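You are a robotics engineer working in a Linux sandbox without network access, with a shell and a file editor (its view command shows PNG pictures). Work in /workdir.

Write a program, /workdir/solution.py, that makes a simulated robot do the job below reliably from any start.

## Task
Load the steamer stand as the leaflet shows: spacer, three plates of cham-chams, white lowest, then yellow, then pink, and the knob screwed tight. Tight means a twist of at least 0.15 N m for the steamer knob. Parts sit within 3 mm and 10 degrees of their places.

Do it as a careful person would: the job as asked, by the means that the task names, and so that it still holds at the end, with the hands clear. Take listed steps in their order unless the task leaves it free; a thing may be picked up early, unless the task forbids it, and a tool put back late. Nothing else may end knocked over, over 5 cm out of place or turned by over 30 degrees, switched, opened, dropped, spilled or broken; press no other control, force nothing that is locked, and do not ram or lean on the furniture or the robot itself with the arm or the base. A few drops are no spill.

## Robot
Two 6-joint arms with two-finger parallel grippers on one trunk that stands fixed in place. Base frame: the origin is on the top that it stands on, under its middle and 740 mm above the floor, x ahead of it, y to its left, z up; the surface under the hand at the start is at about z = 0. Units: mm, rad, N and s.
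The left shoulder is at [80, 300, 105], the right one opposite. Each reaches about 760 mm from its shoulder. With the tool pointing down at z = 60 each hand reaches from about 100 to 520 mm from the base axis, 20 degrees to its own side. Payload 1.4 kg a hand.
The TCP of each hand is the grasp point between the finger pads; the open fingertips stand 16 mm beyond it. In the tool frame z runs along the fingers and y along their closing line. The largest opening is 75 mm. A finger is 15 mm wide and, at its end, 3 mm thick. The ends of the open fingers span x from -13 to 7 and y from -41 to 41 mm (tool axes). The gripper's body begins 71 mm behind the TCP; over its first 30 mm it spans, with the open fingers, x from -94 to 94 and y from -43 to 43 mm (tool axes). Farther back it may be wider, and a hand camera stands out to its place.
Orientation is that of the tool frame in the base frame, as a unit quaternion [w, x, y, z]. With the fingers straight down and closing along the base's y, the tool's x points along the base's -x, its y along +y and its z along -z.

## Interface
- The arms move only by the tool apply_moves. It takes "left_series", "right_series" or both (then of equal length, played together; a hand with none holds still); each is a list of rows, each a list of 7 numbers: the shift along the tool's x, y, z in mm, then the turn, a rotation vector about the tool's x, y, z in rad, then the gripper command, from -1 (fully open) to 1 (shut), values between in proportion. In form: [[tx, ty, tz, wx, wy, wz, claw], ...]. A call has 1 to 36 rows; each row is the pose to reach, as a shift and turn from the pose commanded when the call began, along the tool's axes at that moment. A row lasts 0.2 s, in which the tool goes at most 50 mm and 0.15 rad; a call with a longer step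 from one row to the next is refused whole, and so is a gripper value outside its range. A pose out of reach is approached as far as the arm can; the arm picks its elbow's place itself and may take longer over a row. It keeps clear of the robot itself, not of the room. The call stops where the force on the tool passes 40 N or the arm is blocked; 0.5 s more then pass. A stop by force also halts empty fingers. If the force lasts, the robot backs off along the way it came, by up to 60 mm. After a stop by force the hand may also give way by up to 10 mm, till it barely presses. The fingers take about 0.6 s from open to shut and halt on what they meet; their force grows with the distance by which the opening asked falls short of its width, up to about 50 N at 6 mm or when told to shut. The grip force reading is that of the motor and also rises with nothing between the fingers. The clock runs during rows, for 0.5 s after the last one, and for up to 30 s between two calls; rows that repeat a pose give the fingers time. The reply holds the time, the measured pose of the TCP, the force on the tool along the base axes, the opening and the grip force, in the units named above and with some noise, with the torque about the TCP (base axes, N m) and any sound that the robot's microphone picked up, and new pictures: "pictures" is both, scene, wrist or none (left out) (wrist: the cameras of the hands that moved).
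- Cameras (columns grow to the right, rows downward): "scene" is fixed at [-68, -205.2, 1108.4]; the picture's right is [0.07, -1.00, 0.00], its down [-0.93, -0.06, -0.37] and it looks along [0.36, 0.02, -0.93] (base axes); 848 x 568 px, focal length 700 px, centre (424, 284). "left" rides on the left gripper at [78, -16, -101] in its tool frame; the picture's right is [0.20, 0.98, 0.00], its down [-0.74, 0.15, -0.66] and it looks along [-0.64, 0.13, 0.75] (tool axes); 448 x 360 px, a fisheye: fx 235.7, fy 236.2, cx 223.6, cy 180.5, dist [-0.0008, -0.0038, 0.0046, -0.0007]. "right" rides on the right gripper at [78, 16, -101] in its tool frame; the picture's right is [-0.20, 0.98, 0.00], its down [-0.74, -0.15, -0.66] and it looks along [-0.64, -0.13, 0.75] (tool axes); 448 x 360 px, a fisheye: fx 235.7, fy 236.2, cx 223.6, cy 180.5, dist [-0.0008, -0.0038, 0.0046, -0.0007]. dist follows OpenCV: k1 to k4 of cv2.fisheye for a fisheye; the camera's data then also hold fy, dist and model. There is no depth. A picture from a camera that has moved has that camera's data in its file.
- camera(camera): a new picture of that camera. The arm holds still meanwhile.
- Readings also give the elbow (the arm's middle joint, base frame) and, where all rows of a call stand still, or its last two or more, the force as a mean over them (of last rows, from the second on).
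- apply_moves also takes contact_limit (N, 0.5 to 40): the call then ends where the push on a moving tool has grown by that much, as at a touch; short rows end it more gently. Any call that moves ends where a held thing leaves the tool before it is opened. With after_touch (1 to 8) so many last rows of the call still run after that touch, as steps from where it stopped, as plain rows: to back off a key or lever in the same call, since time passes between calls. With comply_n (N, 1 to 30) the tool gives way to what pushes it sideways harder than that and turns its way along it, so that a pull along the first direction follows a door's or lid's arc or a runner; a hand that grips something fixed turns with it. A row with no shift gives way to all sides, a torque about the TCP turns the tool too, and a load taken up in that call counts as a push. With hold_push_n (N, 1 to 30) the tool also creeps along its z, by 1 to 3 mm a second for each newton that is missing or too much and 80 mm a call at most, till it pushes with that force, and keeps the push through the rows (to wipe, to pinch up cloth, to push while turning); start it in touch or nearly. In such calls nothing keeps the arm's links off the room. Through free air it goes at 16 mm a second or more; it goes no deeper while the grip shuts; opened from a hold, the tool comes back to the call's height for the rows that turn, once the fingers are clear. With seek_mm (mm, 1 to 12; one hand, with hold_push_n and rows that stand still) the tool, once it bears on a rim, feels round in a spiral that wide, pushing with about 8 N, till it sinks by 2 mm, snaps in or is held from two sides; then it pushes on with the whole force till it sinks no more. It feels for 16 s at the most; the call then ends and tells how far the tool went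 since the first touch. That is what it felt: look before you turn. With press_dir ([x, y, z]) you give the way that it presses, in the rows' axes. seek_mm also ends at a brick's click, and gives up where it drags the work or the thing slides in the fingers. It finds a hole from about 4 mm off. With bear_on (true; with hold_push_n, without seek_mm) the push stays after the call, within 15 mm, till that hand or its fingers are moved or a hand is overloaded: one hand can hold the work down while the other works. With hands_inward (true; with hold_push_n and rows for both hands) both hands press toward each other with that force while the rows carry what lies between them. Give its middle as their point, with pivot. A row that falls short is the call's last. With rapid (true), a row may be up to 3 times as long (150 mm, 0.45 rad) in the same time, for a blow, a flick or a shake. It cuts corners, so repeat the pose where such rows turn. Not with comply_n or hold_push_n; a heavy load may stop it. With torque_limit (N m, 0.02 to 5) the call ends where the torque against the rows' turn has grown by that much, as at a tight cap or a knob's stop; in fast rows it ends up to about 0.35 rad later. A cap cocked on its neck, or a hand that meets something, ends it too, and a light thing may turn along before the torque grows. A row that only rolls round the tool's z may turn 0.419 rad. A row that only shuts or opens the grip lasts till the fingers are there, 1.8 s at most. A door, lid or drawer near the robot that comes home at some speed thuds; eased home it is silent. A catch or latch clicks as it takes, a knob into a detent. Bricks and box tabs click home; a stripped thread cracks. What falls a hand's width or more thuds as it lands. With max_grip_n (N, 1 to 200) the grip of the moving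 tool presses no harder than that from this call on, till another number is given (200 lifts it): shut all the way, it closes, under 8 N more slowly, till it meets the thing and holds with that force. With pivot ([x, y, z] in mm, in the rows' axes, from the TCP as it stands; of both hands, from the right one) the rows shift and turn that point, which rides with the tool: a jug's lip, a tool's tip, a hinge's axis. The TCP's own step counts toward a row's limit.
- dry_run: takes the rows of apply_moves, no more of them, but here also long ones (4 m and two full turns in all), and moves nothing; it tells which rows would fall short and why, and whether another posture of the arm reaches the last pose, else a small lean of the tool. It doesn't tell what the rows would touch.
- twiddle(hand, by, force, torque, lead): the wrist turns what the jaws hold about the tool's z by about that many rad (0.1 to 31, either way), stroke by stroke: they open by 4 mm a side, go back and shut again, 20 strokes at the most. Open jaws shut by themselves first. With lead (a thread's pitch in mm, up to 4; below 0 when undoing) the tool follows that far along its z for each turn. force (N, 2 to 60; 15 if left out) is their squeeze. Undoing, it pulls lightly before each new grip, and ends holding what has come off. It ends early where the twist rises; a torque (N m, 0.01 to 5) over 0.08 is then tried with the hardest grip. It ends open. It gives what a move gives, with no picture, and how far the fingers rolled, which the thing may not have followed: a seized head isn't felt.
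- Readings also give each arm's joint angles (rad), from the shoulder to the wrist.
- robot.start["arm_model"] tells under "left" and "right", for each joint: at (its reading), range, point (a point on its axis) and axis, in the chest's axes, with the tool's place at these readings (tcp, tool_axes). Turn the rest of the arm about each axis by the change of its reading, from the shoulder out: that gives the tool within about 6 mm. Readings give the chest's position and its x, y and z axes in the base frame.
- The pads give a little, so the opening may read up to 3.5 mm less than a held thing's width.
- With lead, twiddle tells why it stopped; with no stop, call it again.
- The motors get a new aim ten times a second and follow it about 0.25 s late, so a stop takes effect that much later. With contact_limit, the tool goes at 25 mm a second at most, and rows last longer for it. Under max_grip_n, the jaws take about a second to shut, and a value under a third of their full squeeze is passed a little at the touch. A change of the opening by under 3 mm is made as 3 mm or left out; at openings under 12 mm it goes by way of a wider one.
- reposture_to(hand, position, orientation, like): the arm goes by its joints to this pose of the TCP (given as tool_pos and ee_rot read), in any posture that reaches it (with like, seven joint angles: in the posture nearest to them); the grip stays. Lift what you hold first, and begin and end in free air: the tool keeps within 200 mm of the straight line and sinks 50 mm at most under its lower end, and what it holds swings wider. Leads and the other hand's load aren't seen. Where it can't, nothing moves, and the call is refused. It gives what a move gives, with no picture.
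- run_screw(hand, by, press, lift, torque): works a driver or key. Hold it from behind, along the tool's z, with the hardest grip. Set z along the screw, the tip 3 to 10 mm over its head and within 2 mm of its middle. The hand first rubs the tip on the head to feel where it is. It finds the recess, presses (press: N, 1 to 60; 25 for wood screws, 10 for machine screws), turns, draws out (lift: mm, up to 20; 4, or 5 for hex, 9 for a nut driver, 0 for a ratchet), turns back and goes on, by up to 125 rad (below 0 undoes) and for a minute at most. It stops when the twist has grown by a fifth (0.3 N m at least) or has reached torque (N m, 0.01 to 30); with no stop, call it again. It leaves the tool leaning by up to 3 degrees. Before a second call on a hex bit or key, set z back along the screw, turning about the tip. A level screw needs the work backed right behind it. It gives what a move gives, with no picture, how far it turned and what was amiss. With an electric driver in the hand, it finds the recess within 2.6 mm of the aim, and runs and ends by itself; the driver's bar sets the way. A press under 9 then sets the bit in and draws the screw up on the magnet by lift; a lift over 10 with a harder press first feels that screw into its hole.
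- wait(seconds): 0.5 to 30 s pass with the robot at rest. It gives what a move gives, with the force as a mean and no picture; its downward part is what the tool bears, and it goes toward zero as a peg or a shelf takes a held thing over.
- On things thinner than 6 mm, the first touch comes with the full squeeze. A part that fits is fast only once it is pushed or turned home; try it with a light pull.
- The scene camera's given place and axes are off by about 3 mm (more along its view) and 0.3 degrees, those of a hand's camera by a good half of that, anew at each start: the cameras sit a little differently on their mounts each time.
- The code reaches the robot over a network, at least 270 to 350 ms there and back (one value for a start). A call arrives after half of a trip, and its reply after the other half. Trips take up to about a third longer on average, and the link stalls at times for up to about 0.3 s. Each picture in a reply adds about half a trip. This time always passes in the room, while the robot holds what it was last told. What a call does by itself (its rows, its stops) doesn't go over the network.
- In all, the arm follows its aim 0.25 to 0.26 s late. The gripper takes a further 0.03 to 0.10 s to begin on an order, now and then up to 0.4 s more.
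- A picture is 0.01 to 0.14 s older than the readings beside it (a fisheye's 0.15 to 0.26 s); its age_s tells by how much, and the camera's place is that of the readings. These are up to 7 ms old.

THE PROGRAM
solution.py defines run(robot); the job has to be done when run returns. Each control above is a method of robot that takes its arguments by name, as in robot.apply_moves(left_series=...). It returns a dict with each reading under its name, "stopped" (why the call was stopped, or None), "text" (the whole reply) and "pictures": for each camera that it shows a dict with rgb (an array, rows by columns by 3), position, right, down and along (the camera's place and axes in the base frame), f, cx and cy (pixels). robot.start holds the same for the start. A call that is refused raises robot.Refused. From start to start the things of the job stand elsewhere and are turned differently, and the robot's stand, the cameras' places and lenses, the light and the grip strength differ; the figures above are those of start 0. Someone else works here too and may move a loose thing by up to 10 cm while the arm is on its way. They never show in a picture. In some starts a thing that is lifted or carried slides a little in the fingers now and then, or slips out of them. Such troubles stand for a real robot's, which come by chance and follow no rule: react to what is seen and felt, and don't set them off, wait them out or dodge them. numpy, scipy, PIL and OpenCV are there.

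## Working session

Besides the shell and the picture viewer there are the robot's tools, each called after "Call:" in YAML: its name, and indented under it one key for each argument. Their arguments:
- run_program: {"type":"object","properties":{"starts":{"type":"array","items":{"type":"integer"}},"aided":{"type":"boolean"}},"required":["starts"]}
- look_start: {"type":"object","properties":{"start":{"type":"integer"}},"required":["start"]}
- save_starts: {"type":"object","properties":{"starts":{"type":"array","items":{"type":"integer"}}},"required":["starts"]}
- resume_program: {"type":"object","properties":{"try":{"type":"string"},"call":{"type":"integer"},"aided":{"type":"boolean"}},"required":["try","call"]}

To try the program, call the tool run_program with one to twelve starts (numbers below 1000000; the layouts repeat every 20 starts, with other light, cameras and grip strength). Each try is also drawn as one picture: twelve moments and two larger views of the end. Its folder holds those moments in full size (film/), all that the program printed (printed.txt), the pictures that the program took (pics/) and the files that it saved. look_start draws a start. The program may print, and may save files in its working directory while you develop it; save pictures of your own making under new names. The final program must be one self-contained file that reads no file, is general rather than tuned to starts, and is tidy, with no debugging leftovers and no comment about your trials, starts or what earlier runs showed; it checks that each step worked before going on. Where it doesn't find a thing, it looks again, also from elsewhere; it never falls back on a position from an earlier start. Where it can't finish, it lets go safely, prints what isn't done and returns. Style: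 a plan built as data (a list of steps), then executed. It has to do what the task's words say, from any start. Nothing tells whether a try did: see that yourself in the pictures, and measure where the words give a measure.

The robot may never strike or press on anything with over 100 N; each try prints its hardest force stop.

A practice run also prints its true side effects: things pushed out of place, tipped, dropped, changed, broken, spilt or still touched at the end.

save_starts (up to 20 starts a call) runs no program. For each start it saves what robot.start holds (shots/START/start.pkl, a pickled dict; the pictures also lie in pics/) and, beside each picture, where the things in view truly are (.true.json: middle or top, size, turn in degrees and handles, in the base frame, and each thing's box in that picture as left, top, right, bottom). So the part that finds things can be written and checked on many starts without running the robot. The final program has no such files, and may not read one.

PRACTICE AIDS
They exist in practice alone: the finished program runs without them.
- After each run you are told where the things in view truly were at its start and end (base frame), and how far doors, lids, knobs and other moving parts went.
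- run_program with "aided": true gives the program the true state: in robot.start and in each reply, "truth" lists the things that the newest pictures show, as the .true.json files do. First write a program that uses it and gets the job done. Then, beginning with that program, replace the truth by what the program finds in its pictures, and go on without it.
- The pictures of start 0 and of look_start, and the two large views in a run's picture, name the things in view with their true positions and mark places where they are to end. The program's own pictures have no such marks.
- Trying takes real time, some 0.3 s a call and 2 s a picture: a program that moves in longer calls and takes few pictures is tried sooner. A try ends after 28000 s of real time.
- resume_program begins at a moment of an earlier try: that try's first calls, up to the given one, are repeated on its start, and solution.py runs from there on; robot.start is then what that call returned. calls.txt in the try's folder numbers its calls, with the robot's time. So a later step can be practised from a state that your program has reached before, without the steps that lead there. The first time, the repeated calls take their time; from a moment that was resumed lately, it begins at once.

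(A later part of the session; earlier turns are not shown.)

```bash
cd /workdir/dev; cat src/e_parts.py src/f_find.py
```

```text
# ---------------------------------------------------------------- each kind of thing in a picture

DOTS = fourfold(grid(45.85 + 7.98 * np.arange(-2, 3), (-4.5, 4.5), [POCKET_FLOOR]))
WALLS = fourfold(grid((44, 50, 56, 62), (-16.5, -13.5, -10.5, 10.5, 13.5, 16.5), [7]))
BASE_FACE = (58.1, 8.0)
QUARTER_TURNS = rad(np.arange(-45, 45, 0.5))


def square(half, height, count, share):
    """Points along the middle `share` of a square's sides, and the way out from each."""
    return (fourfold(grid([half], np.linspace(-half, half, count) * share, [height])),
            fourfold(np.tile([1.0, 0, 0], (count, 1))))


def seek_disc(view, T, radius, height, doubt):
    """T shifted by up to `doubt` so that a disc lies on something that stands out from the green table."""
    steps = np.arange(-doubt, doubt + 1, 3)
    shifts = grid(steps, steps, np.arange(-2, 3) * doubt / 5)
    X, outward = circle(radius, height, 60)
    X, outward = carry(T, X), outward @ T[:3, :3].T
    normal = view.across(X, np.cross(T[:3, 2], outward), outward)[1]
    uv = view.project(X + shifts[:, None])
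    seen = view.shows(uv)
    step = np.clip(view.pick(view.green, uv + 2.5 * normal) - view.pick(view.green, uv - 2.5 * normal), -0.15, 0.15)
    return shifted(T, shifts[((step * seen).sum(1) / (seen.sum(1) + 10)).argmax()])


def disc_edge(view, T, radius, height, width):
    image, least = (view.logs[..., 2], 0.03) if width > 3 else (view.soft[..., 2], 2)
    return level_edge(view, T, circle(radius, height, 120), image, width, -1, least, 1)


def bore_edge(view, T, height, width):
    return level_edge(view, T, square(BORE_HALF, height, 5, 0.6), view.soft[..., 1], width, 1, 6)


def plate_rim(view, T, width):
    return {"rim": disc_edge(view, T, PLATE_RIM, PLATE_TOP, max(width, 2.5))}


def plate_features(view, T, width):
    found, depth = view.spots(view.project(carry(T, DOTS)), min(width, 2))
    keep = depth > 0.008
    dots = np.repeat(DOTS[keep], 2, 0), np.tile(np.eye(2), (keep.sum(), 1)), np.repeat(found[keep], 2, 0), 0
    return plate_rim(view, T, width) | {"dots": dots}


def plate_turned(view, T):
    """T turned so that the pockets' walls fall on edges and the steam holes on specks, and how well the walls show."""
    turns = T @ upright((0, 0, 0), QUARTER_TURNS)
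    uv = view.project(carry(turns, WALLS))
    walls = (view.pick(view.rough, uv) * view.shows(uv)).sum(1) / (view.shows(uv).sum(1) + 1) + 0.01
    contrast = walls / np.roll(walls, len(walls) // 2)
    uv = view.project(carry(turns, DOTS))[:, None] + grid(*[range(-3, 4)] * 2)[:, None]
    holes = (np.clip(view.pick(view.specks, uv), -0.05, 0.04) * view.shows(uv)).mean(2).max(1)
    best = (holes + 0.03 * walls / walls.max()).argmax()
    return turns[best], contrast[best]


def fit_plate(view, guess, stray):
    """The fit tells the plate's turn only where its pockets show, and exactly only where its steam holes do."""
    T = seek_disc(view, guess, PLATE_RIM, PLATE_TOP, stray[0]) if stray[0] > 5 else guess
    rim = Fit(T, plate_rim, view, (9, 5, 2.5), guess, np.r_[stray[:5], 0.01])
    if rim.met["rim"] < 30:
        return None
    rim.T, contrast = plate_turned(view, rim.T)
    fit = Fit(rim.T, plate_features, view, (2, 1.5, 1.25), guess, np.r_[stray[:5], 1])
    uv = view.project(carry(fit.T, DOTS))
    depth = (view.pick(view.specks, uv) * view.shows(uv)).sum() / (view.shows(uv).sum() + 1)
    if fit.met["rim"] < 30 or fit.met["dots"] < 16 or depth < 0.035:
        fit = rim.turn_within(0.08 if contrast > 1.8 else 10)
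    fit.plain = (contrast > 2.3 and fit.met["rim"] >= 85) or (depth > 0.05 and fit.met["rim"] >= 50)
    return fit


def rod_line(view, T, width):
    """Features for the rod's axis above the spacer: where three of its edges show best, however it is turned."""
    side = np.cross(T[:3, 2], unit((view.at - T[:3, 3]) * (1, 1, 0)))
    share, offsets = np.linspace(0, 1, 36), np.arange(-width - 7, width + 7.01, 0.125)
    X = np.interp(share, (0, 1), (SPACER_SEAT + SPACER_HEIGHT + 9, ROD_TOP - 3))[:, None] * UP
    uv = view.project(carry(T, X)[:, None] + offsets[:, None] * side)
    seen = view.shows(uv).all(1)
    strip = ndimage.uniform_filter1d(view.pick(view.logs, uv), 3, axis=0)
    slope = norm(np.gradient(ndimage.gaussian_filter1d(strip, 2, axis=1), axis=1), axis=2) * 8
    slope = np.sqrt(slope + 0.01) * seen[:, None]
    ends = grid(*[np.arange(-width, width + 0.01, 0.25)] * 2)
    shifts = ends[:, :1] * (1 - share) + ends[:, 1:] * share
    index = np.round((shifts + width) * 8).astype(int)[..., None] + np.arange(113)
    profile = slope[np.arange(len(X))[:, None], index].mean(1)
    corners = np.round(56 + 44 * np.sin(QUARTER_TURNS[::4, None] + (-QUARTER, 0, QUARTER))).astype(int)
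    apart = np.minimum(np.abs(corners[:, 1:2] - corners[:, ::2]).min(1) / 16, 1)
    left, middle, right = np.moveaxis(profile[:, corners], -1, 0)
    best = (left + right + 0.7 * apart * (middle - np.median(profile[:, 32:81], axis=1)[:, None])).max(1).argmax()
    keep = np.flatnonzero(seen & (seen.mean() > 0.5) & (np.abs(ends[best]).max() < width))[::3]
    uv, normal = view.across(carry(T, X[keep]) + shifts[best, keep, None] * side, T[:3, 2], side)
    return X[keep], normal, uv, 0


def stand_base(view, T, width):
    return {"rim": disc_edge(view, T, *BASE_FACE, width)}


def stand_features(view, T, width):
    return stand_base(view, T, 2.5) | {"rod": rod_line(view, T, width)}


def fit_stand(view, guess, stray):
    """The stand without plates."""
    stray = np.r_[stray[:5], 0.01]
    rim = Fit(seek_disc(view, guess, *BASE_FACE, stray[0]), stand_base, view, (7, 4, 2.5), guess, stray, swell=0.5)
    if rim.met["rim"] < 45:
        return None
    fit = Fit(rim.T, stand_features, view, (np.clip(round(100 * stray[3]), 2, 5), 2), guess, stray, swell=0.5)
    rod = view.project(carry(fit.T, np.outer(np.linspace(50, ROD_TOP, 20), UP)))
    fit.plain = fit.met["rim"] >= 75 and fit.met["rod"] >= 6 and view.pick(view.table, rod)[view.shows(rod)].mean() < 0.6
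    return fit.turn_within(10) if fit.met["rim"] >= 45 else None


def sideways(view, T, doubt, step):
    """Shifts of up to `doubt` across the line of sight."""
    steps = step * np.arange(-(doubt // step), doubt // step + 1)
    return grid(steps, steps) @ np.linalg.svd((T[:3, 3] - view.at)[None])[2][1:]


def spacer_features(view, T, width):
    top = level_edge(view, T, circle(SLEEVE_RADIUS, SPACER_HEIGHT, 28), view.soft, width, 0, 4, 1)
    return {"top": top, "bore": bore_edge(view, T, SPACER_HEIGHT, width),
            "side": silhouette(view, T, CLOUDS["spacer"], 24, view.logs, width, 0.04)}


def fit_spacer(view, guess, stray):
    """First the black square of its bore is sought, at every turn."""
    shifts = sideways(view, guess, min(1.5 * stray[:3].max(), 12), 0.7)
    tries = shifted(guess @ upright((0, 0, 0), QUARTER_TURNS[::20, None]), shifts).reshape(-1, 4, 4)
    inner, outer = (view.pick(view.logs[..., 1], view.project(carry(tries, square(half, SPACER_HEIGHT, 4, share)[0])))
                    for half, share in ((2.8, 0.9), (5.8, 0.75)))
    T = tries[(np.quantile(outer, 0.3, axis=1) - inner.mean(1)).argmax()]
    fit = Fit(T, spacer_features, view, (2, 1.5, 1.5), guess, np.r_[stray[:5], 0.3])
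    fit.plain = fit.met["bore"] >= 17 and fit.met["top"] >= 22
    return fit if fit.met["bore"] >= 10 and fit.met["bore"] + fit.met["top"] >= 22 else None


def knob_features(view, T, width):
    features = {}
    for part, other, count in (("knob", "neck", 40), ("neck", "knob", 24)):
        X, normal, found, _ = silhouette(view, T, CLOUDS[part], count, view.tints, width, 0.03)
        _, uv, outward = outline(view, T, CLOUDS[other], 30)
        keep = ((view.project(carry(T, X))[:, None] - uv) * outward).sum(2).max(1) > 1
        features[part] = X[keep], normal[keep], found[keep], 1
    return features


def fit_knob(view, guess, stray):
    """It is less green than the table, and darker than anything else."""
    fit = fit_outline(view, guess, np.r_[stray[:5], 0.01], "knob", knob_features, [0], [view.table, view.logs[..., 1]])
    inner, around = (colours_at(view, fit.T, "knob", share) for share in (0.7, 2.2))
    fit.plain = fit.met["knob"] >= 18 and sum(fit.met.values()) >= 25 and np.median(inner[:, 1]) < np.median(around[:, 1]) + 0.25
    return fit.turn_within(10) if fit.met["knob"] + fit.met["neck"] >= 16 else None


def seek_outline(view, T, kind, doubt, turns, image):
    """T shifted by up to `doubt` and turned so that `image` rises outward all round the thing."""
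    shifts, tries = sideways(view, T, doubt, norm(view.at - T[:3, 3]) / 130), []
    for turn in turns:
        turned_T = pose(T[:3, 3], spin(2, turn) @ T[:3, :3])
        X, _, normal = outline(view, turned_T, CLOUDS[kind], 28)
        uv = view.project(carry(turned_T, X) + shifts[:, None])
        step = view.pick(image, uv + 2 * normal) - view.pick(image, uv - 2 * normal)
        score = (np.tanh(step / 0.4) * view.shows(uv)).sum(1)
        tries.append((score.max(), shifted(turned_T, shifts[score.argmax()])))
    return max(tries, key=lambda scored: scored[0])[1]


def fit_outline(view, guess, stray, kind, features, turns, images):
    starts = [seek_outline(view, guess, kind, 1.5 * stray[:3].max(), turns, image) for image in images]
    return max((Fit(T, features, view, (3, 2, 1.5), guess, stray) for T in starts), key=lambda fit: fit.score)


def sweet_features(view, T, width):
    return {"outline": silhouette(view, T, CLOUDS["sweet"], 48, view.soft, width, 4)}


def fit_sweet(view, guess, stray):
    """It is redder than the table and the board, and of a warmer hue than the steel."""
    turns = rad(np.arange(-90, 90, 15) if stray[5] > 0.5 else (-12, 0, 12) if stray[5] > 0.25 else [0])
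    fit = fit_outline(view, guess, stray, "sweet", sweet_features, turns, [view.logs @ way for way in ((-1, 0, 0), (-3, 1, 2))])
    shown = view.shows(outline(view, fit.T, CLOUDS["sweet"], 48)[1]).sum()
    fit.plain = fit.met["outline"] >= 35
    return fit if fit.met["outline"] >= max(14, 0.55 * shown) else None


def colours_at(view, T, kind, share):
    """The log colours along a thing's outline, shrunk or grown by that share."""
    uv = outline(view, T, CLOUDS[kind], 24)[1]
    return view.pick(view.logs, uv.mean(0) + share * (uv - uv.mean(0)))


def sweet_colour(view, T):
    red, green, blue = np.median(colours_at(view, T, "sweet", 0.55), axis=0)
    return "yellow" if green - blue > 0.2 else "pink" if red + blue - 2 * green > 0.2 else "white"


FITS = {"plate": fit_plate, "stand": fit_stand, "spacer": fit_spacer, "knob": fit_knob, "sweet": fit_sweet}


# ---------------------------------------------------------------- finding things and keeping track of them

COLOURS = ("white", "yellow", "pink")
WANTED = {("stand", None): 1, ("plate", None): 3, ("spacer", None): 1, ("knob", None): 1} | {
    ("sweet", colour): 4 for colour in COLOURS}
DISCS = {"plate": (PLATE_RIM, PLATE_TOP), "stand": BASE_FACE}


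def disc(radius):
    n = int(radius)
    return (np.hypot(*np.mgrid[-n:n + 1, -n:n + 1]) <= radius).astype("uint8")


class TopView:
    """A picture redrawn on a level at some height."""

    CELL = 3.0

    def __init__(self, view, height):
        steps = np.arange(-450, 451, self.CELL)
        self.view, self.spots = view, grid(steps, steps, [height]).reshape(len(steps), -1, 3) + view.at * (1, 1, 0)
        self.uv, seen = view.overhead(self.spots, 28)
        self.seen = seen.astype("float32")

    def mean(self, image, inner, outer):
        """Round each spot, the image's mean between two radii, and the share of that ring which shows."""
        ring = disc(outer / self.CELL).astype("float32")
        ring *= np.hypot(*(np.indices(ring.shape) - len(ring) // 2)) >= inner / self.CELL
        total, shown = (cv2.filter2D(layer, -1, ring / ring.sum(), borderType=cv2.BORDER_CONSTANT)
                        for layer in (self.view.pick(image, self.uv) * self.seen, self.seen))
        return total / np.maximum(shown, 1e-3), shown

    def blobs(self, image, inner, ring, shown, least):
        """Spots round which the image is higher within `inner` than on the ring, the plainest first."""
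        (within, shown_within), (around, shown_around) = self.mean(image, 0, inner), self.mean(image, *ring)
        score = (within - around) * (shown_within > shown) * (shown_around > 0.7 * shown)
        peaks = (score > least) & (score == ndimage.maximum_filter(score, int(2 * ring[0] / self.CELL)))
        return self.spots[peaks][np.argsort(-score[peaks])]


def likely_spots(view, kind):
    """Where the picture may show a thing of that kind."""
    if kind in DISCS:
        radius = DISCS[kind][0]
        return TopView(view, 9).blobs(1 - view.table, radius - 7, (radius + 8, radius + 18), 0.55, 0.55)[:4]
    if kind == "sweet":
        return TopView(view, 14).blobs(view.logs[..., 0], 9, (26, 34), 0.8, 0.2)[:20]
    return TopView(view, 14).blobs(1 - view.table, 7, (30, 38), 0.8, 0.35)[:10]


def fit_lying(view, thing, doubt):
    """A resting cham-cham, tried in each way that it can lie; the picture votes on them."""
    if thing.askew:
        return fit_sweet(view, thing.T, loose(doubt, 2, 0.3, 0.3))
    T, fits = thing.T, {}
    for k in np.argsort(-thing.votes, kind="stable")[:1 if thing.votes.max() - np.sort(thing.votes)[-2] > 40 else 4]:
        middle = view.on_level(view.project(T[:3, 3]), thing.bed + ROLL_HEIGHTS[k])
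        guess = pose(middle, spin(2, yaw_of(T)) @ spin(0, ROLLS[k]))
        if fit := fit_sweet(view, guess, loose(2, 1, 0.02, 0.2) if fits else loose(doubt, 1, 0.02, 0.3)):
            fits[k], T = fit, fit.T
    if not fits:
        return None
    best = max(fits.values(), key=lambda fit: fit.score)
    if best.score > 28 and thing.votes.max() - np.sort(thing.votes)[-2] <= 40:
        thing.votes += [max(fits[k].score - best.score, -20) if k in fits else -20 for k in range(len(ROLLS))]
    best.T = upright(best.at, yaw_of(best.T))
    return best


class Eyes:
    """Keeps the room up to date with what the hands' cameras show."""

    def __init__(self, room):
        self.room, self.calibration = room, Calibration(room.arms)
        self.practice = dict.fromkeys(room.arms, 0)
        self.sought, self.hunches = list(DISCS), []

    def doubt(self, arm):
        """How far from its known place a thing may show in this arm's pictures."""
        return 7 + 40 / (1 + self.practice[arm])**1.5

    def missing(self):
        return [wanted for wanted, count in WANTED.items()
                if len(self.room.all(*wanted)) < count and wanted[0] in self.sought]

    def look(self, arm):
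        view = arm.look()
        self.follow(view, self.room.things)
        self.discover(view)
        self.push_wall(view)
        return view

    def refresh(self, view):
        self.calibration.solve()
        view.update()
        for thing in self.room.things:
            if thing.mark:
                thing.T = thing.mark.T
                self.room.lay(thing)
        if stand := self.room.one("stand"):
            for thing in self.room.things:
                if thing.stacked:
                    thing.T = stand.T @ thing.seat

    def sightings_of(self, mark):
        return [sighting for sighting in self.calibration.sightings if sighting.mark is mark]

    def follow(self, view, things):
        """Measure anew those of the things that the picture should show, and forget any that has gone."""
        top = self.room.top
        for thing in [t for t in things if t is top or (t.mark and not (top and t.kind == "stand"))]:
            far, large = norm(view.at - thing.at), thing.kind in DISCS
            known = len(self.sightings_of(thing.mark))
            if far > (460 if large else 380 if known < 6 else 230):
                continue
            points = thing.parts()[0]
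            clear = view.without([t for t in self.room.things if t is not thing], points.mean(0))
            uv, shown = clear.overhead(points, 18)
            if shown.mean() < (0.4 if large else 0.7):
                continue
            if fit := self.measure(clear, thing, self.doubt(view.arm) + (15 if large else 4) * (known == 1)):
                self.record(view, thing, fit)
            elif thing.mark and far < 330 and shown.mean() > 0.85:
                if view.pick(view.table, uv.mean(0) + 0.7 * (uv - uv.mean(0))).mean() > (0.3 if large else 0.9):
                    self.room.things.remove(thing)
        self.refresh(view)
        if top in view.seen:
            self.follow_in_pockets(view)

    def follow_in_pockets(self, view):
        """Measure the cham-chams in the top plate against that plate."""
        room, frame = self.room, view.place(self.room.top) @ inverse(self.room.top.seat)
        for thing in [thing for thing in room.stacked("sweet") if thing.at[2] > room.top.at[2]]:
            guess, clear = frame @ thing.seat, view.without([t for t in room.things if t is not thing], thing.at)
            if norm(view.at - thing.at) < 280 and clear.overhead(carry(guess, CLOUDS["sweet"]), 30)[1].mean() > 0.85:
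                fit = fit_sweet(clear, guess, loose(4, 0.4, 0.03, 0.2))
                if fit and fit.plain:
                    view.seen[thing] = inverse(view.T) @ fit.T
                    thing.seats.append(inverse(frame) @ fit.T)
                    x, y, yaw = np.mean([[*seat[:2, 3], wrap(yaw_of(seat) - yaw_of(thing.seat))] for seat in thing.seats[-3:]], 0)
                    room.stack(thing, upright((x, y, thing.seat[2, 3]), yaw_of(thing.seat) + yaw))

    @staticmethod
    def measure(view, thing, doubt):
        if thing.kind == "sweet":
            return fit_lying(view, thing, doubt)
        stray = loose(doubt, doubt, doubt / 400 + 0.04 * thing.stacked) if thing.kind in DISCS else loose(doubt, 1, 0.02)
        return FITS[thing.kind](view, thing.T, stray)

    def record(self, view, thing, fit):
        """Pass a sighting on to the calibration. Of a small thing only the direction counts."""
        owner, height, spread, T = thing, 0.0, fit.spread.copy(), fit.T
        far, sight = norm(fit.at - view.at), unit(fit.at - view.at)
        off = norm(np.cross(fit.at - thing.at, sight))
        moved = off > 4 + far / 80
        if thing.stacked:
            owner, height = self.room.one("stand"), thing.seat[2, 3]
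            if abs(fit.at[2] - height) > 2 + self.doubt(view.arm) / 4:
                return
            turn = wrap(yaw_of(T) - yaw_of(thing.T), QUARTER)
            turn *= abs(turn) > math.sqrt(spread[5, 5])
            T, moved = upright(fit.at, yaw_of(thing.T) + turn), off > 1 + far / 250 or abs(turn) > rad(1)
            spread = np.diag(np.r_[spread.diagonal()[:3] + (0.1, 0.1, 0.3), 1, 1, min(spread[5, 5], 1) + rad(0.3)**2])
        elif thing.kind not in DISCS:
            spread = np.diag([*[(0.4 + far / 300)**2] * 3, 9, 9, spread[5, 5] + (far / 5000)**2])
            spread[:3, :3] += 900 * np.outer(sight, sight)
        if moved and self.doubt(view.arm) < 10 and len(self.sightings_of(owner.mark)) > (not thing.stacked):
            owner.mark = Landmark(T if thing.stacked else pose(fit.at, owner.T[:3, :3]), owner.mark.height, owner.mark.doubt)
        view.seen[thing] = inverse(view.T) @ T
        self.calibration.add(view, owner.mark, T, spread, height, math.pi if thing.kind == "sweet" else QUARTER)
        self.practice[view.arm] += thing.kind in DISCS

    def discover(self, view):
        """Look for what is missing. What isn't plain enough is kept as a hunch."""
        room, doubt = self.room, self.doubt(view.arm)
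        for kind in sorted({kind for kind, _ in self.missing()}, key=("plate", "stand", "sweet", "spacer", "knob").index):
            large, clear = kind in DISCS, view.without(room.things)
            for spot in likely_spots(clear, kind):
                if norm(view.at - spot) > 440 or not self.may_lie_at(kind, spot):
                    continue
                bed = BOARD_TOP * (room.off_board(spot) < 0)
                middle = view.on_level(view.project(spot), bed + (9 if large else 10 if kind == "sweet" else 15))
                guess = upright([*middle[:2], bed + 10 * (kind == "sweet")])
                fit = FITS[kind](view if large else clear, guess,
                                 loose(doubt, doubt, doubt / 400) if large else loose(7, 2, 0.03))
                if not fit or abs(fit.at[2] - guess[2, 3]) > doubt or not self.may_lie_at(kind, fit.at):
                    continue
                thing = Thing(kind, fit.T, sweet_colour(view, fit.T) if kind == "sweet" else None)
                if not fit.plain:
                    self.hunches.append(thing)
                elif (kind, thing.colour) in self.missing():
                    room.put(thing, upright([*fit.at[:2], guess[2, 3]], yaw_of(fit.T)))
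                    room.things.append(thing)
                    room.found_at.append(fit.at)
                    self.record(view, thing, fit)
                    self.refresh(view)

    def may_lie_at(self, kind, point):
        """Whether the place is within reach and free of everything that is known."""
        room, point, size = self.room, point * (1, 1, 0), DISCS[kind][0] - 25 if kind in DISCS else 4
        return (min(gap(point, foot) for foot in FOOT.values()) < 680 and point[0] > 0
                and all(t.distance(point + 8 * UP) > size for t in room.things if t.kind != "board" and t.at[2] < 30)
                and (kind in DISCS or room.to_cards[room.cells(point)] > 0)
                and (kind != "knob" or room.heights[room.cells(point)] < 20))

    def push_wall(self, view):
        """The wall on the left stands beyond the plates, and beyond the farthest bare table that has been seen."""
        edges = [self.room.left_wall] + [plate.at[1] + PLATE_RIM + 12 for plate in self.room.loose("plate")]
        if view.at[1] > self.room.left_wall - 400:
            top = TopView(view, 0)
            share, shown = top.mean(view.table, 0, 20)
            edges += list(top.spots[(share > 0.9) & (shown > 0.9), 1] + 18 - 1.5 * self.doubt(view.arm))
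        self.room.left_wall = max(edges)

    def chart(self, views):
        """Map what isn't bare table: the board, the upright cards and the low clutter."""
        room, cell, x = self.room, Room.CELL, Room.SPOTS[..., 0]
        votes, bare = np.zeros((2, *x.shape))
        for view in views:
            view.update()
            uv, shown = view.without(room.things).overhead(Room.SPOTS)
            votes, bare = votes + shown, bare + shown * view.pick(view.table, uv)
        covered = bare < 0.35 * votes
        room.things = [thing for thing in room.things if thing.kind != "board"]
        if (T := board_on(np.where(votes > 0, covered, 0.5))) is not None:
            room.things.append(Thing("board", T))
        covered &= (room.off_board(Room.SPOTS) > 10) & (Room.SPOTS[..., 1] < room.left_wall)
        cards = ndimage.binary_opening(covered & (x > Room.FAR), disc(20 / cell))
        room.to_cards = cell * (ndimage.distance_transform_edt(~cards) - ndimage.distance_transform_edt(cards))
        if not cards.any():
            room.to_cards = Room.FAR - x
        clutter = np.zeros(x.shape, "uint8")
        low = ndimage.binary_opening(covered & (x > 110) & (x <= Room.FAR), disc(1)).astype("uint8")
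        for contour in cv2.findContours(low, cv2.RETR_EXTERNAL, cv2.CHAIN_APPROX_SIMPLE)[0]:
            if cv2.contourArea(cv2.convexHull(contour)) * cell**2 > 5000:
                cv2.fillConvexPoly(clutter, cv2.convexHull(contour), 1)
        room.heights = clutter * np.minimum(8 + cell * ndimage.distance_transform_edt(clutter), Room.CLUTTER)


def board_on(covered):
    """The pose of the square board on a map of the table, if there is one."""
    covered, tries = blur(covered.astype("float32"), 1.0), []
    (inner, _), (outer, _) = (square(BOARD_HALF + d, 0, 15, 0.9) for d in (-4, 8))

    def score(T):
        within, around = (ndimage.map_coordinates(covered, np.moveaxis(
            (carry(T, ring) - Room.SPOTS[0, 0])[..., :2] / Room.CELL, -1, 0), order=1) for ring in (inner, outer))
        return (within - around).mean(-1)

    filled = ndimage.uniform_filter(covered, int(1.8 * BOARD_HALF / Room.CELL))[::2, ::2] > 0.8
    places = Room.SPOTS[::2, ::2][filled & (Room.SPOTS[::2, ::2, 0] < Room.FAR)]
    if not len(places):
        return None
    tries = [upright(places, yaw) for yaw in QUARTER_TURNS[::8]]
    best = max((T[score(T).argmax()] for T in tries), key=score)
    x, y, yaw = grid(np.arange(-6, 7), np.arange(-6, 7), rad(np.arange(-3, 3.1, 0.5))).T
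    near = upright(best[:3, 3] + np.c_[x, y, 0 * x], yaw_of(best) + yaw)
    return near[score(near).argmax()] if score(near).max() > 0.5 else None
```

```bash
cd /workdir/dev; cat src/g_survey.py src/h_choose.py
```

```text
# ---------------------------------------------------------------- looking round

def bearing(arm, point):
    return math.atan2(point[1] - FOOT[arm.side][1], point[0] - FOOT[arm.side][0])


def vantages(arm, point, distances, skip=()):
    """Clear poses that show `point` past the fingertips: also their joints, lines of sight and distances."""
    heading, tilt, distance = grid(rad(np.arange(-105, 106, 15)), rad(np.arange(-10, 51, 10)), distances).T
    axes, eye = hand_axes(heading + bearing(arm, point), tilt), arm.eye[:3, 3]
    sight = axes @ unit(80 * UP - eye)
    T = pose(point - sight * distance[:, None] - axes @ eye, axes)
    q = arm.reach(T)
    line = point - (sight * distance[:, None])[:, None] * np.linspace(0.2, 0.9, 24)[:, None]
    good = (arm.leeway(q) > 0.02) & (arm.travel_clearance(q) > TRAVEL_GAP + 4) & (sight[:, 2] < -0.45)
    good &= np.min([t.distance(line).min(1) for t in arm.room.things if t not in (*skip, arm.held)] + [distance], 0) > 8
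    return T[good], q[good], sight[good], distance[good]


def lookouts(arm):
    """Clear poses all over the arm's side of the table, and their joints."""
    swing, out, heading, tilt, height = grid(rad(np.arange(-100, 101, 20)), (190, 270, 350, 420),
                                             rad([-90, -45, 0, 45, 90]), rad([8, 20, 32]), (150, 205)).T
    T = pose(FOOT[arm.side] * (1, 1, 0) + out[:, None] * flat(swing) + np.outer(height, UP),
             hand_axes(swing + heading, tilt))
    q = arm.reach(T)
    good = (arm.leeway(q) > 0.02) & (arm.travel_clearance(q) > TRAVEL_GAP + 5)
    return T[good], q[good]


def coverage(arm, T, spots):
    """How well the camera shows each spot on the table, from 0 to 1, with the tool at T."""
    rays = carry(inverse(T), spots) - arm.eye[:3, 3]
    distance, height = norm(rays, axis=-1), (T @ arm.eye)[..., 2, 3:]
    ahead, aside = np.arctan2(-rays[..., 0], rays[..., 2]), np.abs(rays[..., 1]) / distance
    return np.clip((480 - distance) / 120, 0, 1) * (ahead > 0.03) * (ahead < 0.66) * (aside < 0.66) * (
        height > 0.55 * distance)


class Scout:
    """Takes the hands' cameras to where there is something to see."""

    SPOTS = grid(np.arange(50, 640, 25), np.arange(-750, 900, 25), [0])

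    def __init__(self, room, eyes):
        self.room, self.eyes, self.tried, self.last_seen = room, eyes, [], np.zeros(3)

    @property
    def arms(self):
        """The arms that have been calibrated."""
        return [arm for arm in self.room.arms if self.eyes.practice[arm] >= 2]

    def use(self, arm):
        for other in self.room.arms:
            if other is not arm:
                other.park()

    def look_from(self, arm, T):
        self.use(arm)
        arm.travel(T)
        return self.eyes.look(arm)

    def sweep(self, arms, interest, done, laps):
        """Look from one place after another, each the best for the spots not yet seen, until done()."""
        visited, views = [], []
        for _ in range(laps):
            unseen = interest * (np.min([gap(self.SPOTS, FOOT[arm.side]) for arm in arms], 0) < 660)
            while not done():
                if closer := self.follow_hunch(arms):
                    views += closer
                    continue
                offers = []
                for arm in arms:
                    T, q = lookouts(arm)
                    gain = coverage(arm, T, self.SPOTS) @ (unseen * (self.SPOTS[:, 1] < self.room.left_wall + 300))
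                    for earlier in visited:
                        gain *= norm(difference(T, earlier) * (1, 1, 1, 100, 100, 100), axis=1) > 75
                    worth = gain * (gain > 5) / (900 + norm((q - arm.q) * JOINT_REACH, axis=1) + 1200 * arm.parked)
                    offers += [(worth.max(), arm, T[worth.argmax()])] if worth.any() else []
                if not offers:
                    break
                _, arm, T = max(offers, key=lambda offer: offer[0])
                visited.append(T)
                try:
                    views.append(self.look_from(arm, T))
                    unseen = unseen * (1 - coverage(arm, T, self.SPOTS))
                except Setback:
                    continue
        return views

    def follow_hunch(self, arms):
        """Take a closer look at something that may be a missing thing."""
        while self.eyes.hunches:
            hunch = self.eyes.hunches.pop(0)
            if (any(kind == hunch.kind for kind, _ in self.eyes.missing()) and self.eyes.may_lie_at(hunch.kind, hunch.at)
                    and all(gap(hunch.at, at) > 40 for at in self.tried)):
                self.tried.append(hunch.at)
                for arm in sorted(arms, key=lambda arm: gap(hunch.at, FOOT[arm.side]) + 200 * arm.parked):
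                    if views := self.tour(arm, hunch.at * (1, 1, 0) + 12 * UP, 1):
                        return views
        return []

    def tour(self, arm, point, count, skip=(), distances=(200, 250, 300, 360), liking=lambda sight: 0):
        """Look at a point from as many directions, as different as the arm can make them."""
        T, q, sight, far = vantages(arm, point, distances, skip)
        worth, views = liking(sight) - far / 500 - 3 * np.maximum(sight[:, 2] + 0.7, 0), []
        novelty = np.full(len(T), 9.0)
        for _ in range(min(count, len(T))):
            k = (worth + novelty - norm((q - arm.q) * JOINT_REACH, axis=1) / 3000).argmax()
            novelty = np.minimum(novelty, norm(sight - sight[k], axis=1) + 0.15 * norm(q - q[k], axis=1))
            try:
                views.append(self.look_from(arm, T[k]))
            except Setback:
                worth[k] = -99
        return views

    def find_discs(self):
        """Find the stand and the plates from high up, then calibrate each arm on them."""
        room = self.room
        self.views = self.sweep(room.arms, np.ones(len(self.SPOTS)), lambda: not self.eyes.missing(), 3)
        self.require_all()
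        room.heights = np.minimum(room.heights, Room.CLUTTER)
        for arm in room.arms:
            near = sorted(room.things, key=lambda thing: gap(thing.at, FOOT[arm.side]))
            for thing, count in zip(near, (2, 2) if gap(near[1].at, FOOT[arm.side]) < 600 else (3,)):
                self.views += self.tour(arm, thing.at, count, [thing])

    def find_small_things(self):
        """Look over the table round the stand, map it, and find everything else in those pictures."""
        eyes, stand = self.eyes, self.room.one("stand")
        near = (gap(self.SPOTS, stand.at) < 500) & (self.SPOTS[:, 1] < stand.at[1] + 250)
        self.views += self.sweep(self.arms, 1.0 * near, lambda: False, 1)
        views, eyes.sought = [view for view in self.views if view.arm in self.arms], list(FITS)
        eyes.chart(views)
        for view in views[::-1]:
            view.update()
            eyes.discover(view)
        for view in views:
            view.update()
            eyes.follow(view, [thing for thing in self.room.loose() if thing.kind != "plate" and thing not in view.seen])
        eyes.chart(views)
        self.search(stand.at)

    def search(self, near):
        """Find whatever is missing, beginning round where it was last."""
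        self.tried = []
        if self.eyes.missing():
            interest = 0.3 + 3 * (gap(self.SPOTS, near) < 150)
            self.sweep(self.arms, interest, lambda: not self.eyes.missing(), 3)
            self.require_all()

    def require_all(self):
        if missing := self.eyes.missing():
            raise Stuck("cannot find the " + ", ".join(str(Thing(kind, None, colour)) for kind, colour in missing))

    def make_sure_of_roll(self, thing):
        """Look at a cham-cham from the sides, from where its likeliest two rolls differ most in width."""
        def liking(sight):
            across = unit(np.cross(sight, thing.T[:3, 0])) @ thing.T[:3, :3]
            first, second = ((across @ spin(0, roll) @ CLOUDS["sweet"].T).max(1) for roll in ROLLS[np.argsort(-thing.votes)[:2]])
            return 0.6 * np.abs(first - second) - 1.5 * (sight @ thing.T[:3, 0])**2

        roll = thing.roll
        for turn in range(3):
            if thing.askew or thing.roll_is_sure or thing not in self.room.things:
                break
            arms = sorted(self.arms, key=lambda arm: gap(thing.at, FOOT[arm.side]) + 150 * arm.parked)
            self.tour(arms[turn // 2 % len(arms)], thing.at, 1, [thing], (160, 200, 250), liking)
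        return thing.roll != roll or thing.askew or thing not in self.room.things


# ---------------------------------------------------------------- choosing what to move, and how

Grasps = namedtuple("Grasps", "poses costs width opening")
Move = namedtuple("Move", "cost arm thing grasp width opening goal relay")

RISE, LOOKING, LETTING_GO = 45.0, 60.0, 8.0
ON_THE_ROD, OVER_THE_ROD = 150.0, 188.0
KNOB_GRIP, KNOB_OPENING = 27.0, 46.0
FINGERTIPS = grid((-7.5, 7.5), (-1, 1), [16])


def round_grasps(height, width):
    """Tool poses in the frame of an upright round part."""
    heading, tilt = grid(rad(np.arange(0, 360, 7.5)), rad([-45, -35, -25, -12, 0, 12, 22, 30, 35, 40, 45, 50])).T
    return Grasps(pose(height * UP, hand_axes(heading, tilt)), 3 * np.abs(tilt - rad(33)), width, width + 16)


def sweet_grasps(by_the_ends, depth, cost):
    """Tool poses in the frame of a cham-cham; the fingertips reach `depth` past its middle."""
    heading, tilt, bank = grid(np.array([0, math.pi]) + QUARTER * by_the_ends, rad(np.arange(-32, 41, 8)),
                               rad([0] if by_the_ends else [-16, -8, 0, 8, 16])).T
    on_pad = np.c_[np.clip(2 * tilt, -1, 1) * (7 - depth), 0 * tilt, 16 - depth * (1 - np.abs(bank))]
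    axes, width = hand_axes(heading, tilt, bank), 2 * SWEET_HALVES[1 - by_the_ends]
    return Grasps(pose(-(axes @ on_pad[..., None])[..., 0], axes), cost + 2.5 * tilt**2 + 20 * bank**2, width, width + 10)


GRASPS = {"spacer": round_grasps(21, 18), "plate": round_grasps(33, 18), "knob": round_grasps(29, 32),
          "sweet": sweet_grasps(False, 4.5, 0)}
BY_THE_ENDS, SHALLOW = sweet_grasps(True, 4.5, 2), [sweet_grasps(False, 1.5, 12), sweet_grasps(True, 1.5, 14)]


def backed_off(T, by):
    """T lifted by so much, along the flats of the fingers."""
    closing = T[..., :3, 1]
    return shifted(T, by * unit(UP - closing * closing[..., 2:]))


def landing(T, width, level):
    """T lifted a little, and so far that the fingertips stay above the level as they let go."""
    lowest = carry(T, FINGERTIPS * (1, (width + LETTING_GO) / 2 + 3, 1))[..., 2].min(-1)
    return shifted(T, np.multiply.outer(np.maximum(level + 0.8 - lowest, 1.0), UP))


def strain(arm, T):
    """What it costs that the joints come near their limits, at each pose and above it."""
    leeway = np.minimum(arm.leeway(arm.reach(T)), arm.leeway(arm.reach(shifted(T, RISE * UP))))
    return np.where(leeway > 0.015, 8 * np.maximum(0.2 - leeway, 0), np.inf)


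def effort(arm, T, opening, skip=(), rise=RISE, opening_above=LOOKING):
    """What it costs to come down to each pose; infinite where that can't be done."""
    cost = strain(arm, T)
    for lift, width in ((0, opening), (6, opening), (rise / 2, opening), (rise, opening_above)):
        alive = np.flatnonzero(np.isfinite(cost))
        free = arm.clearance(arm.reach(backed_off(T[alive], lift)), width, skip)
        cost[alive] += np.where(free > (2 if lift else 0.2), (lift > 0) * np.maximum(7 - free, 0)**2 / 14, np.inf)
    return cost


def swing(arm, T, most, opening, skip):
    """How far the hand can turn either way from T, about the upright through its middle."""
    turns = np.linspace(-most, most, 41)
    q = arm.reach(pose(T[:3, 3], spin(2, turns) @ T[:3, :3]))
    free = (arm.leeway(q) > 0.03) & (arm.clearance(q, opening, skip) > 1)
    runs = ndimage.label(free)[0]
    return turns[runs == runs[20]][[0, -1]] if free[20] else np.zeros(2)


class Planner:
    """Weighs the ways to get one of some things to one of some goals, directly or by a stop on the table."""

    SPOTS = grid(np.arange(130, 521, 26), np.arange(-520, 700, 26), [0])

    def __init__(self, room, scout):
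        self.room, self.scout = room, scout

    def into_pockets(self, arm, goals, skip=()):
        """For each goal and grasp of a cham-cham, the cost of setting it down there."""
        grasps, level = GRASPS["sweet"], self.room.top.at[2] + PLATE_TOP
        T = landing(goals[:, None] @ grasps.poses, grasps.width, level).reshape(-1, 4, 4)
        return effort(arm, T, grasps.width + LETTING_GO, skip).reshape(len(goals), -1)

    def onto_rod(self, arm, goals, kind):
        """The same for a part that goes on the rod. It should go far down, and be free to turn."""
        grasps = GRASPS[kind]
        T = (goals[:, None] @ grasps.poses).reshape(-1, 4, 4)
        cost = effort(arm, T, grasps.width + LETTING_GO, (), OVER_THE_ROD - ON_THE_ROD, grasps.width + LETTING_GO)
        for turn in rad([-45, -30, 30, 45]) * (0.3 if kind == "plate" else 1):
            cost += np.minimum(strain(arm, pose(T[:, :3, 3], spin(2, turn) @ T[:, :3, :3]) - pose(20 * UP) + pose()), 4) / 2
        for depth in np.arange(20, ON_THE_ROD - self.room.next_seat, 20):
            alive = np.flatnonzero(np.isfinite(cost))
            q = arm.reach(shifted(T[alive], -depth * UP))
            cost[alive] += 0.8 * (arm.clearance(q, grasps.width + LETTING_GO, self.room.stacked("plate")) < 2)
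        return cost.reshape(len(goals), -1)

    def strokes(self, knob):
        """The arm and grasp that turn the knob best, and how far they can turn either way."""
        offers = []
        for arm in self.scout.arms:
            for heading, tilt in grid(rad(np.arange(-60, 61, 30)), rad([22, 30, 38, 46])):
                grasp = pose(KNOB_GRIP * UP, hand_axes(bearing(arm, knob.at) + heading, tilt))
                low, high = swing(arm, shifted(grasp, knob.at), rad(55), KNOB_OPENING, [knob])
                ends = upright(knob.at, np.array([low, 0, high])) @ grasp
                cost = np.minimum(strain(arm, ends), (9, 9, np.inf)).sum() + 2 * (tilt + low - high) + abs(heading) + 0.3 * arm.parked
                offers += [(cost, arm, grasp, low, high)] if high - low > 0.7 and np.isfinite(cost) else []
        if not offers:
            raise Stuck("neither hand can turn the knob")
        return min(offers, key=lambda offer: offer[0])[1:]

    def picks(self, arm, thing, grasps):
        if thing.mark and self.room.top and self.shaded(thing):
            return np.full(len(grasps.poses), np.inf)
        return grasps.costs + effort(arm, thing.T @ grasps.poses, grasps.opening, [thing]) + 0.5 * arm.parked

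    def shaded(self, thing):
        """Whether the thing lies where a plate on the stand overhangs it."""
        return gap(thing.parts()[0], self.room.one("stand").at).min() < PLATE_RIM + 3

    def cut_off(self, thing):
        """Whether the thing would be hard to take once the plates are on the stand."""
        self.room.things.append(Thing("stack", self.room.one("stand").T))
        least = min(self.picks(arm, thing, GRASPS[thing.kind]).min() for arm in self.scout.arms)
        self.room.things.pop()
        return self.shaded(thing) or least > 3 + min(self.picks(arm, thing, GRASPS[thing.kind]).min() for arm in self.scout.arms)

    def best(self, things, goals, onward):
        """The next move. `onward` gives, for each arm, the cost of each goal and grasp."""
        grasps, moves = GRASPS[things[0].kind], []
        for thing in things:
            for arm, costs in onward.items():
                if not (thing.askew or thing.roll) and np.isfinite(costs).any():
                    total = costs + self.picks(arm, thing, grasps)
                    goal, k = np.unravel_index(total.argmin(), total.shape)
                    moves.append(Move(total.min(), arm, thing, grasps.poses[k], *grasps[2:], goals[goal], False))
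        least = min(costs.min() for costs in onward.values())
        if min((move.cost for move in moves), default=np.inf) > least + 5:
            later = [(costs.min(0)[k] + grasps.costs[k], arm, k) for arm, costs in onward.items()
                     for k in np.argsort(costs.min(0) + grasps.costs)[:5]]
            moves += [move._replace(cost=move.cost + 3) for thing in things if (move := self.relay(thing, later))]
        return min((move for move in moves if np.isfinite(move.cost)), key=lambda move: move.cost, default=None)

    def free_spots(self, thing):
        """Poses in which the thing could lie in the open, on the board or among the parts."""
        room, size = self.room, 24 if thing.kind == "sweet" else CYLINDERS[thing.kind][0][0]
        spots, off = self.SPOTS.copy(), room.off_board(self.SPOTS)
        free = (np.abs(off) > size + 12) & (gap(spots, room.one("stand").at) > size + 125)
        free &= np.min([gap(spots, foot) for foot in FOOT.values()], 0) > size + 120
        free &= (off < 0) | (gap(spots[:, None], room.found_at).min(1) < 110)
        for other in room.things:
            if other is not thing and other.kind != "board":
                free &= other.distance(spots + other.at[2] * UP + 4 * UP) > size + 22
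        ring = spots[:, None] + np.vstack([np.zeros(3), circle(size + 25, 0, 12)[0]])
        free &= ((room.heights[room.cells(ring)] == 0) & (room.to_cards[room.cells(ring)] > 30)
                 & (ring[..., 1] < room.left_wall - 30)).all(1)
        spots[:, 2] = BOARD_TOP * (off < 0) + SWEET_HALVES[2] * (thing.kind == "sweet")
        return upright(spots[free, None], rad(np.arange(0, 360, 15))).reshape(-1, 4, 4)

    def relay(self, thing, later=None):
        """A move to a free spot, where one of the `later` grasps (cost, arm, index) is easy. A roll is undone."""
        spots, usual = self.free_spots(thing), GRASPS[thing.kind]
        if later is None:
            later = [(0, arm, k) for arm in self.scout.arms for k in np.argsort(usual.costs)[:2]]
        later = [entry for entry in later if np.isfinite(entry[0])]
        if not later or not len(spots):
            return None
        second = np.array([cost + strain(arm, spots @ usual.poses[k]) for cost, arm, k in later])
        ways = [(usual, 0.0, 8 * bool(thing.roll))]
        if thing.kind == "sweet":
            ways += [(BY_THE_ENDS, 0.85 * thing.roll, 0)] + [(grasps, 0.0, 0) for grasps in SHALLOW]
        moves = []
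        for grasps, roll, penalty in ways:
            for arm in self.scout.arms:
                if any(move.cost < grasps.costs.min() + penalty for move in moves):
                    continue
                after = pose((0, 0, 0), spin(0, -roll)) @ grasps.poses
                lean = np.arccos(-after[:, 2, 2])
                picks = self.picks(arm, thing, grasps) + penalty + np.where(lean < rad(52), 2.5 * lean**2 * bool(roll), np.inf)
                for k in [k for k in np.argsort(picks)[:5] if np.isfinite(picks[k])]:
                    near = np.argsort(second.min(0) + strain(arm, spots @ after[k]) + gap(spots[:, :3, 3], thing.at) / 300)[:24]
                    T = landing(spots[near] @ after[k], grasps.width, spots[near, 2, 3] // 12 * 12)
                    cost = picks[k] + effort(arm, T, grasps.width + LETTING_GO, [thing]) + gap(T[:, :3, 3], thing.at) / 300
                    for j, way in enumerate(second[:, near].argmin(0)):
                        onward, taker, g = later[way]
                        if np.isfinite(cost[j]) and j in np.argsort(cost)[:3]:
                            total = cost[j] + onward + effort(taker, spots[near[j:j + 1]] @ usual.poses[g], usual.opening, [thing])[0]
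                            goal = spots[near[j]] @ pose((0, 0, 0), spin(0, -roll))
                            moves.append(Move(total, arm, thing, grasps.poses[k], *grasps[2:], goal, True))
        return min((move for move in moves if np.isfinite(move.cost)), key=lambda move: move.cost, default=None)

    def rid(self, arm):
        """A move that puts down what the arm holds."""
        thing, grasp, spots = arm.held, inverse(arm.hold), self.free_spots(arm.held)
        spots = spots[np.argsort(strain(arm, spots @ grasp) + gap(spots[:, :3, 3], arm.T[:3, 3]) / 300)[:200]]
        T = landing(spots @ grasp, arm.opening, spots[:, 2, 3] // BOARD_TOP * BOARD_TOP)
        cost = effort(arm, T, arm.opening + LETTING_GO) + np.arange(len(T)) / 200
        if not np.isfinite(cost).any():
            raise Stuck(f"there is nowhere to put the {thing} down")
        return Move(cost.min(), arm, thing, grasp, arm.opening, None, spots[cost.argmin()], True)
```

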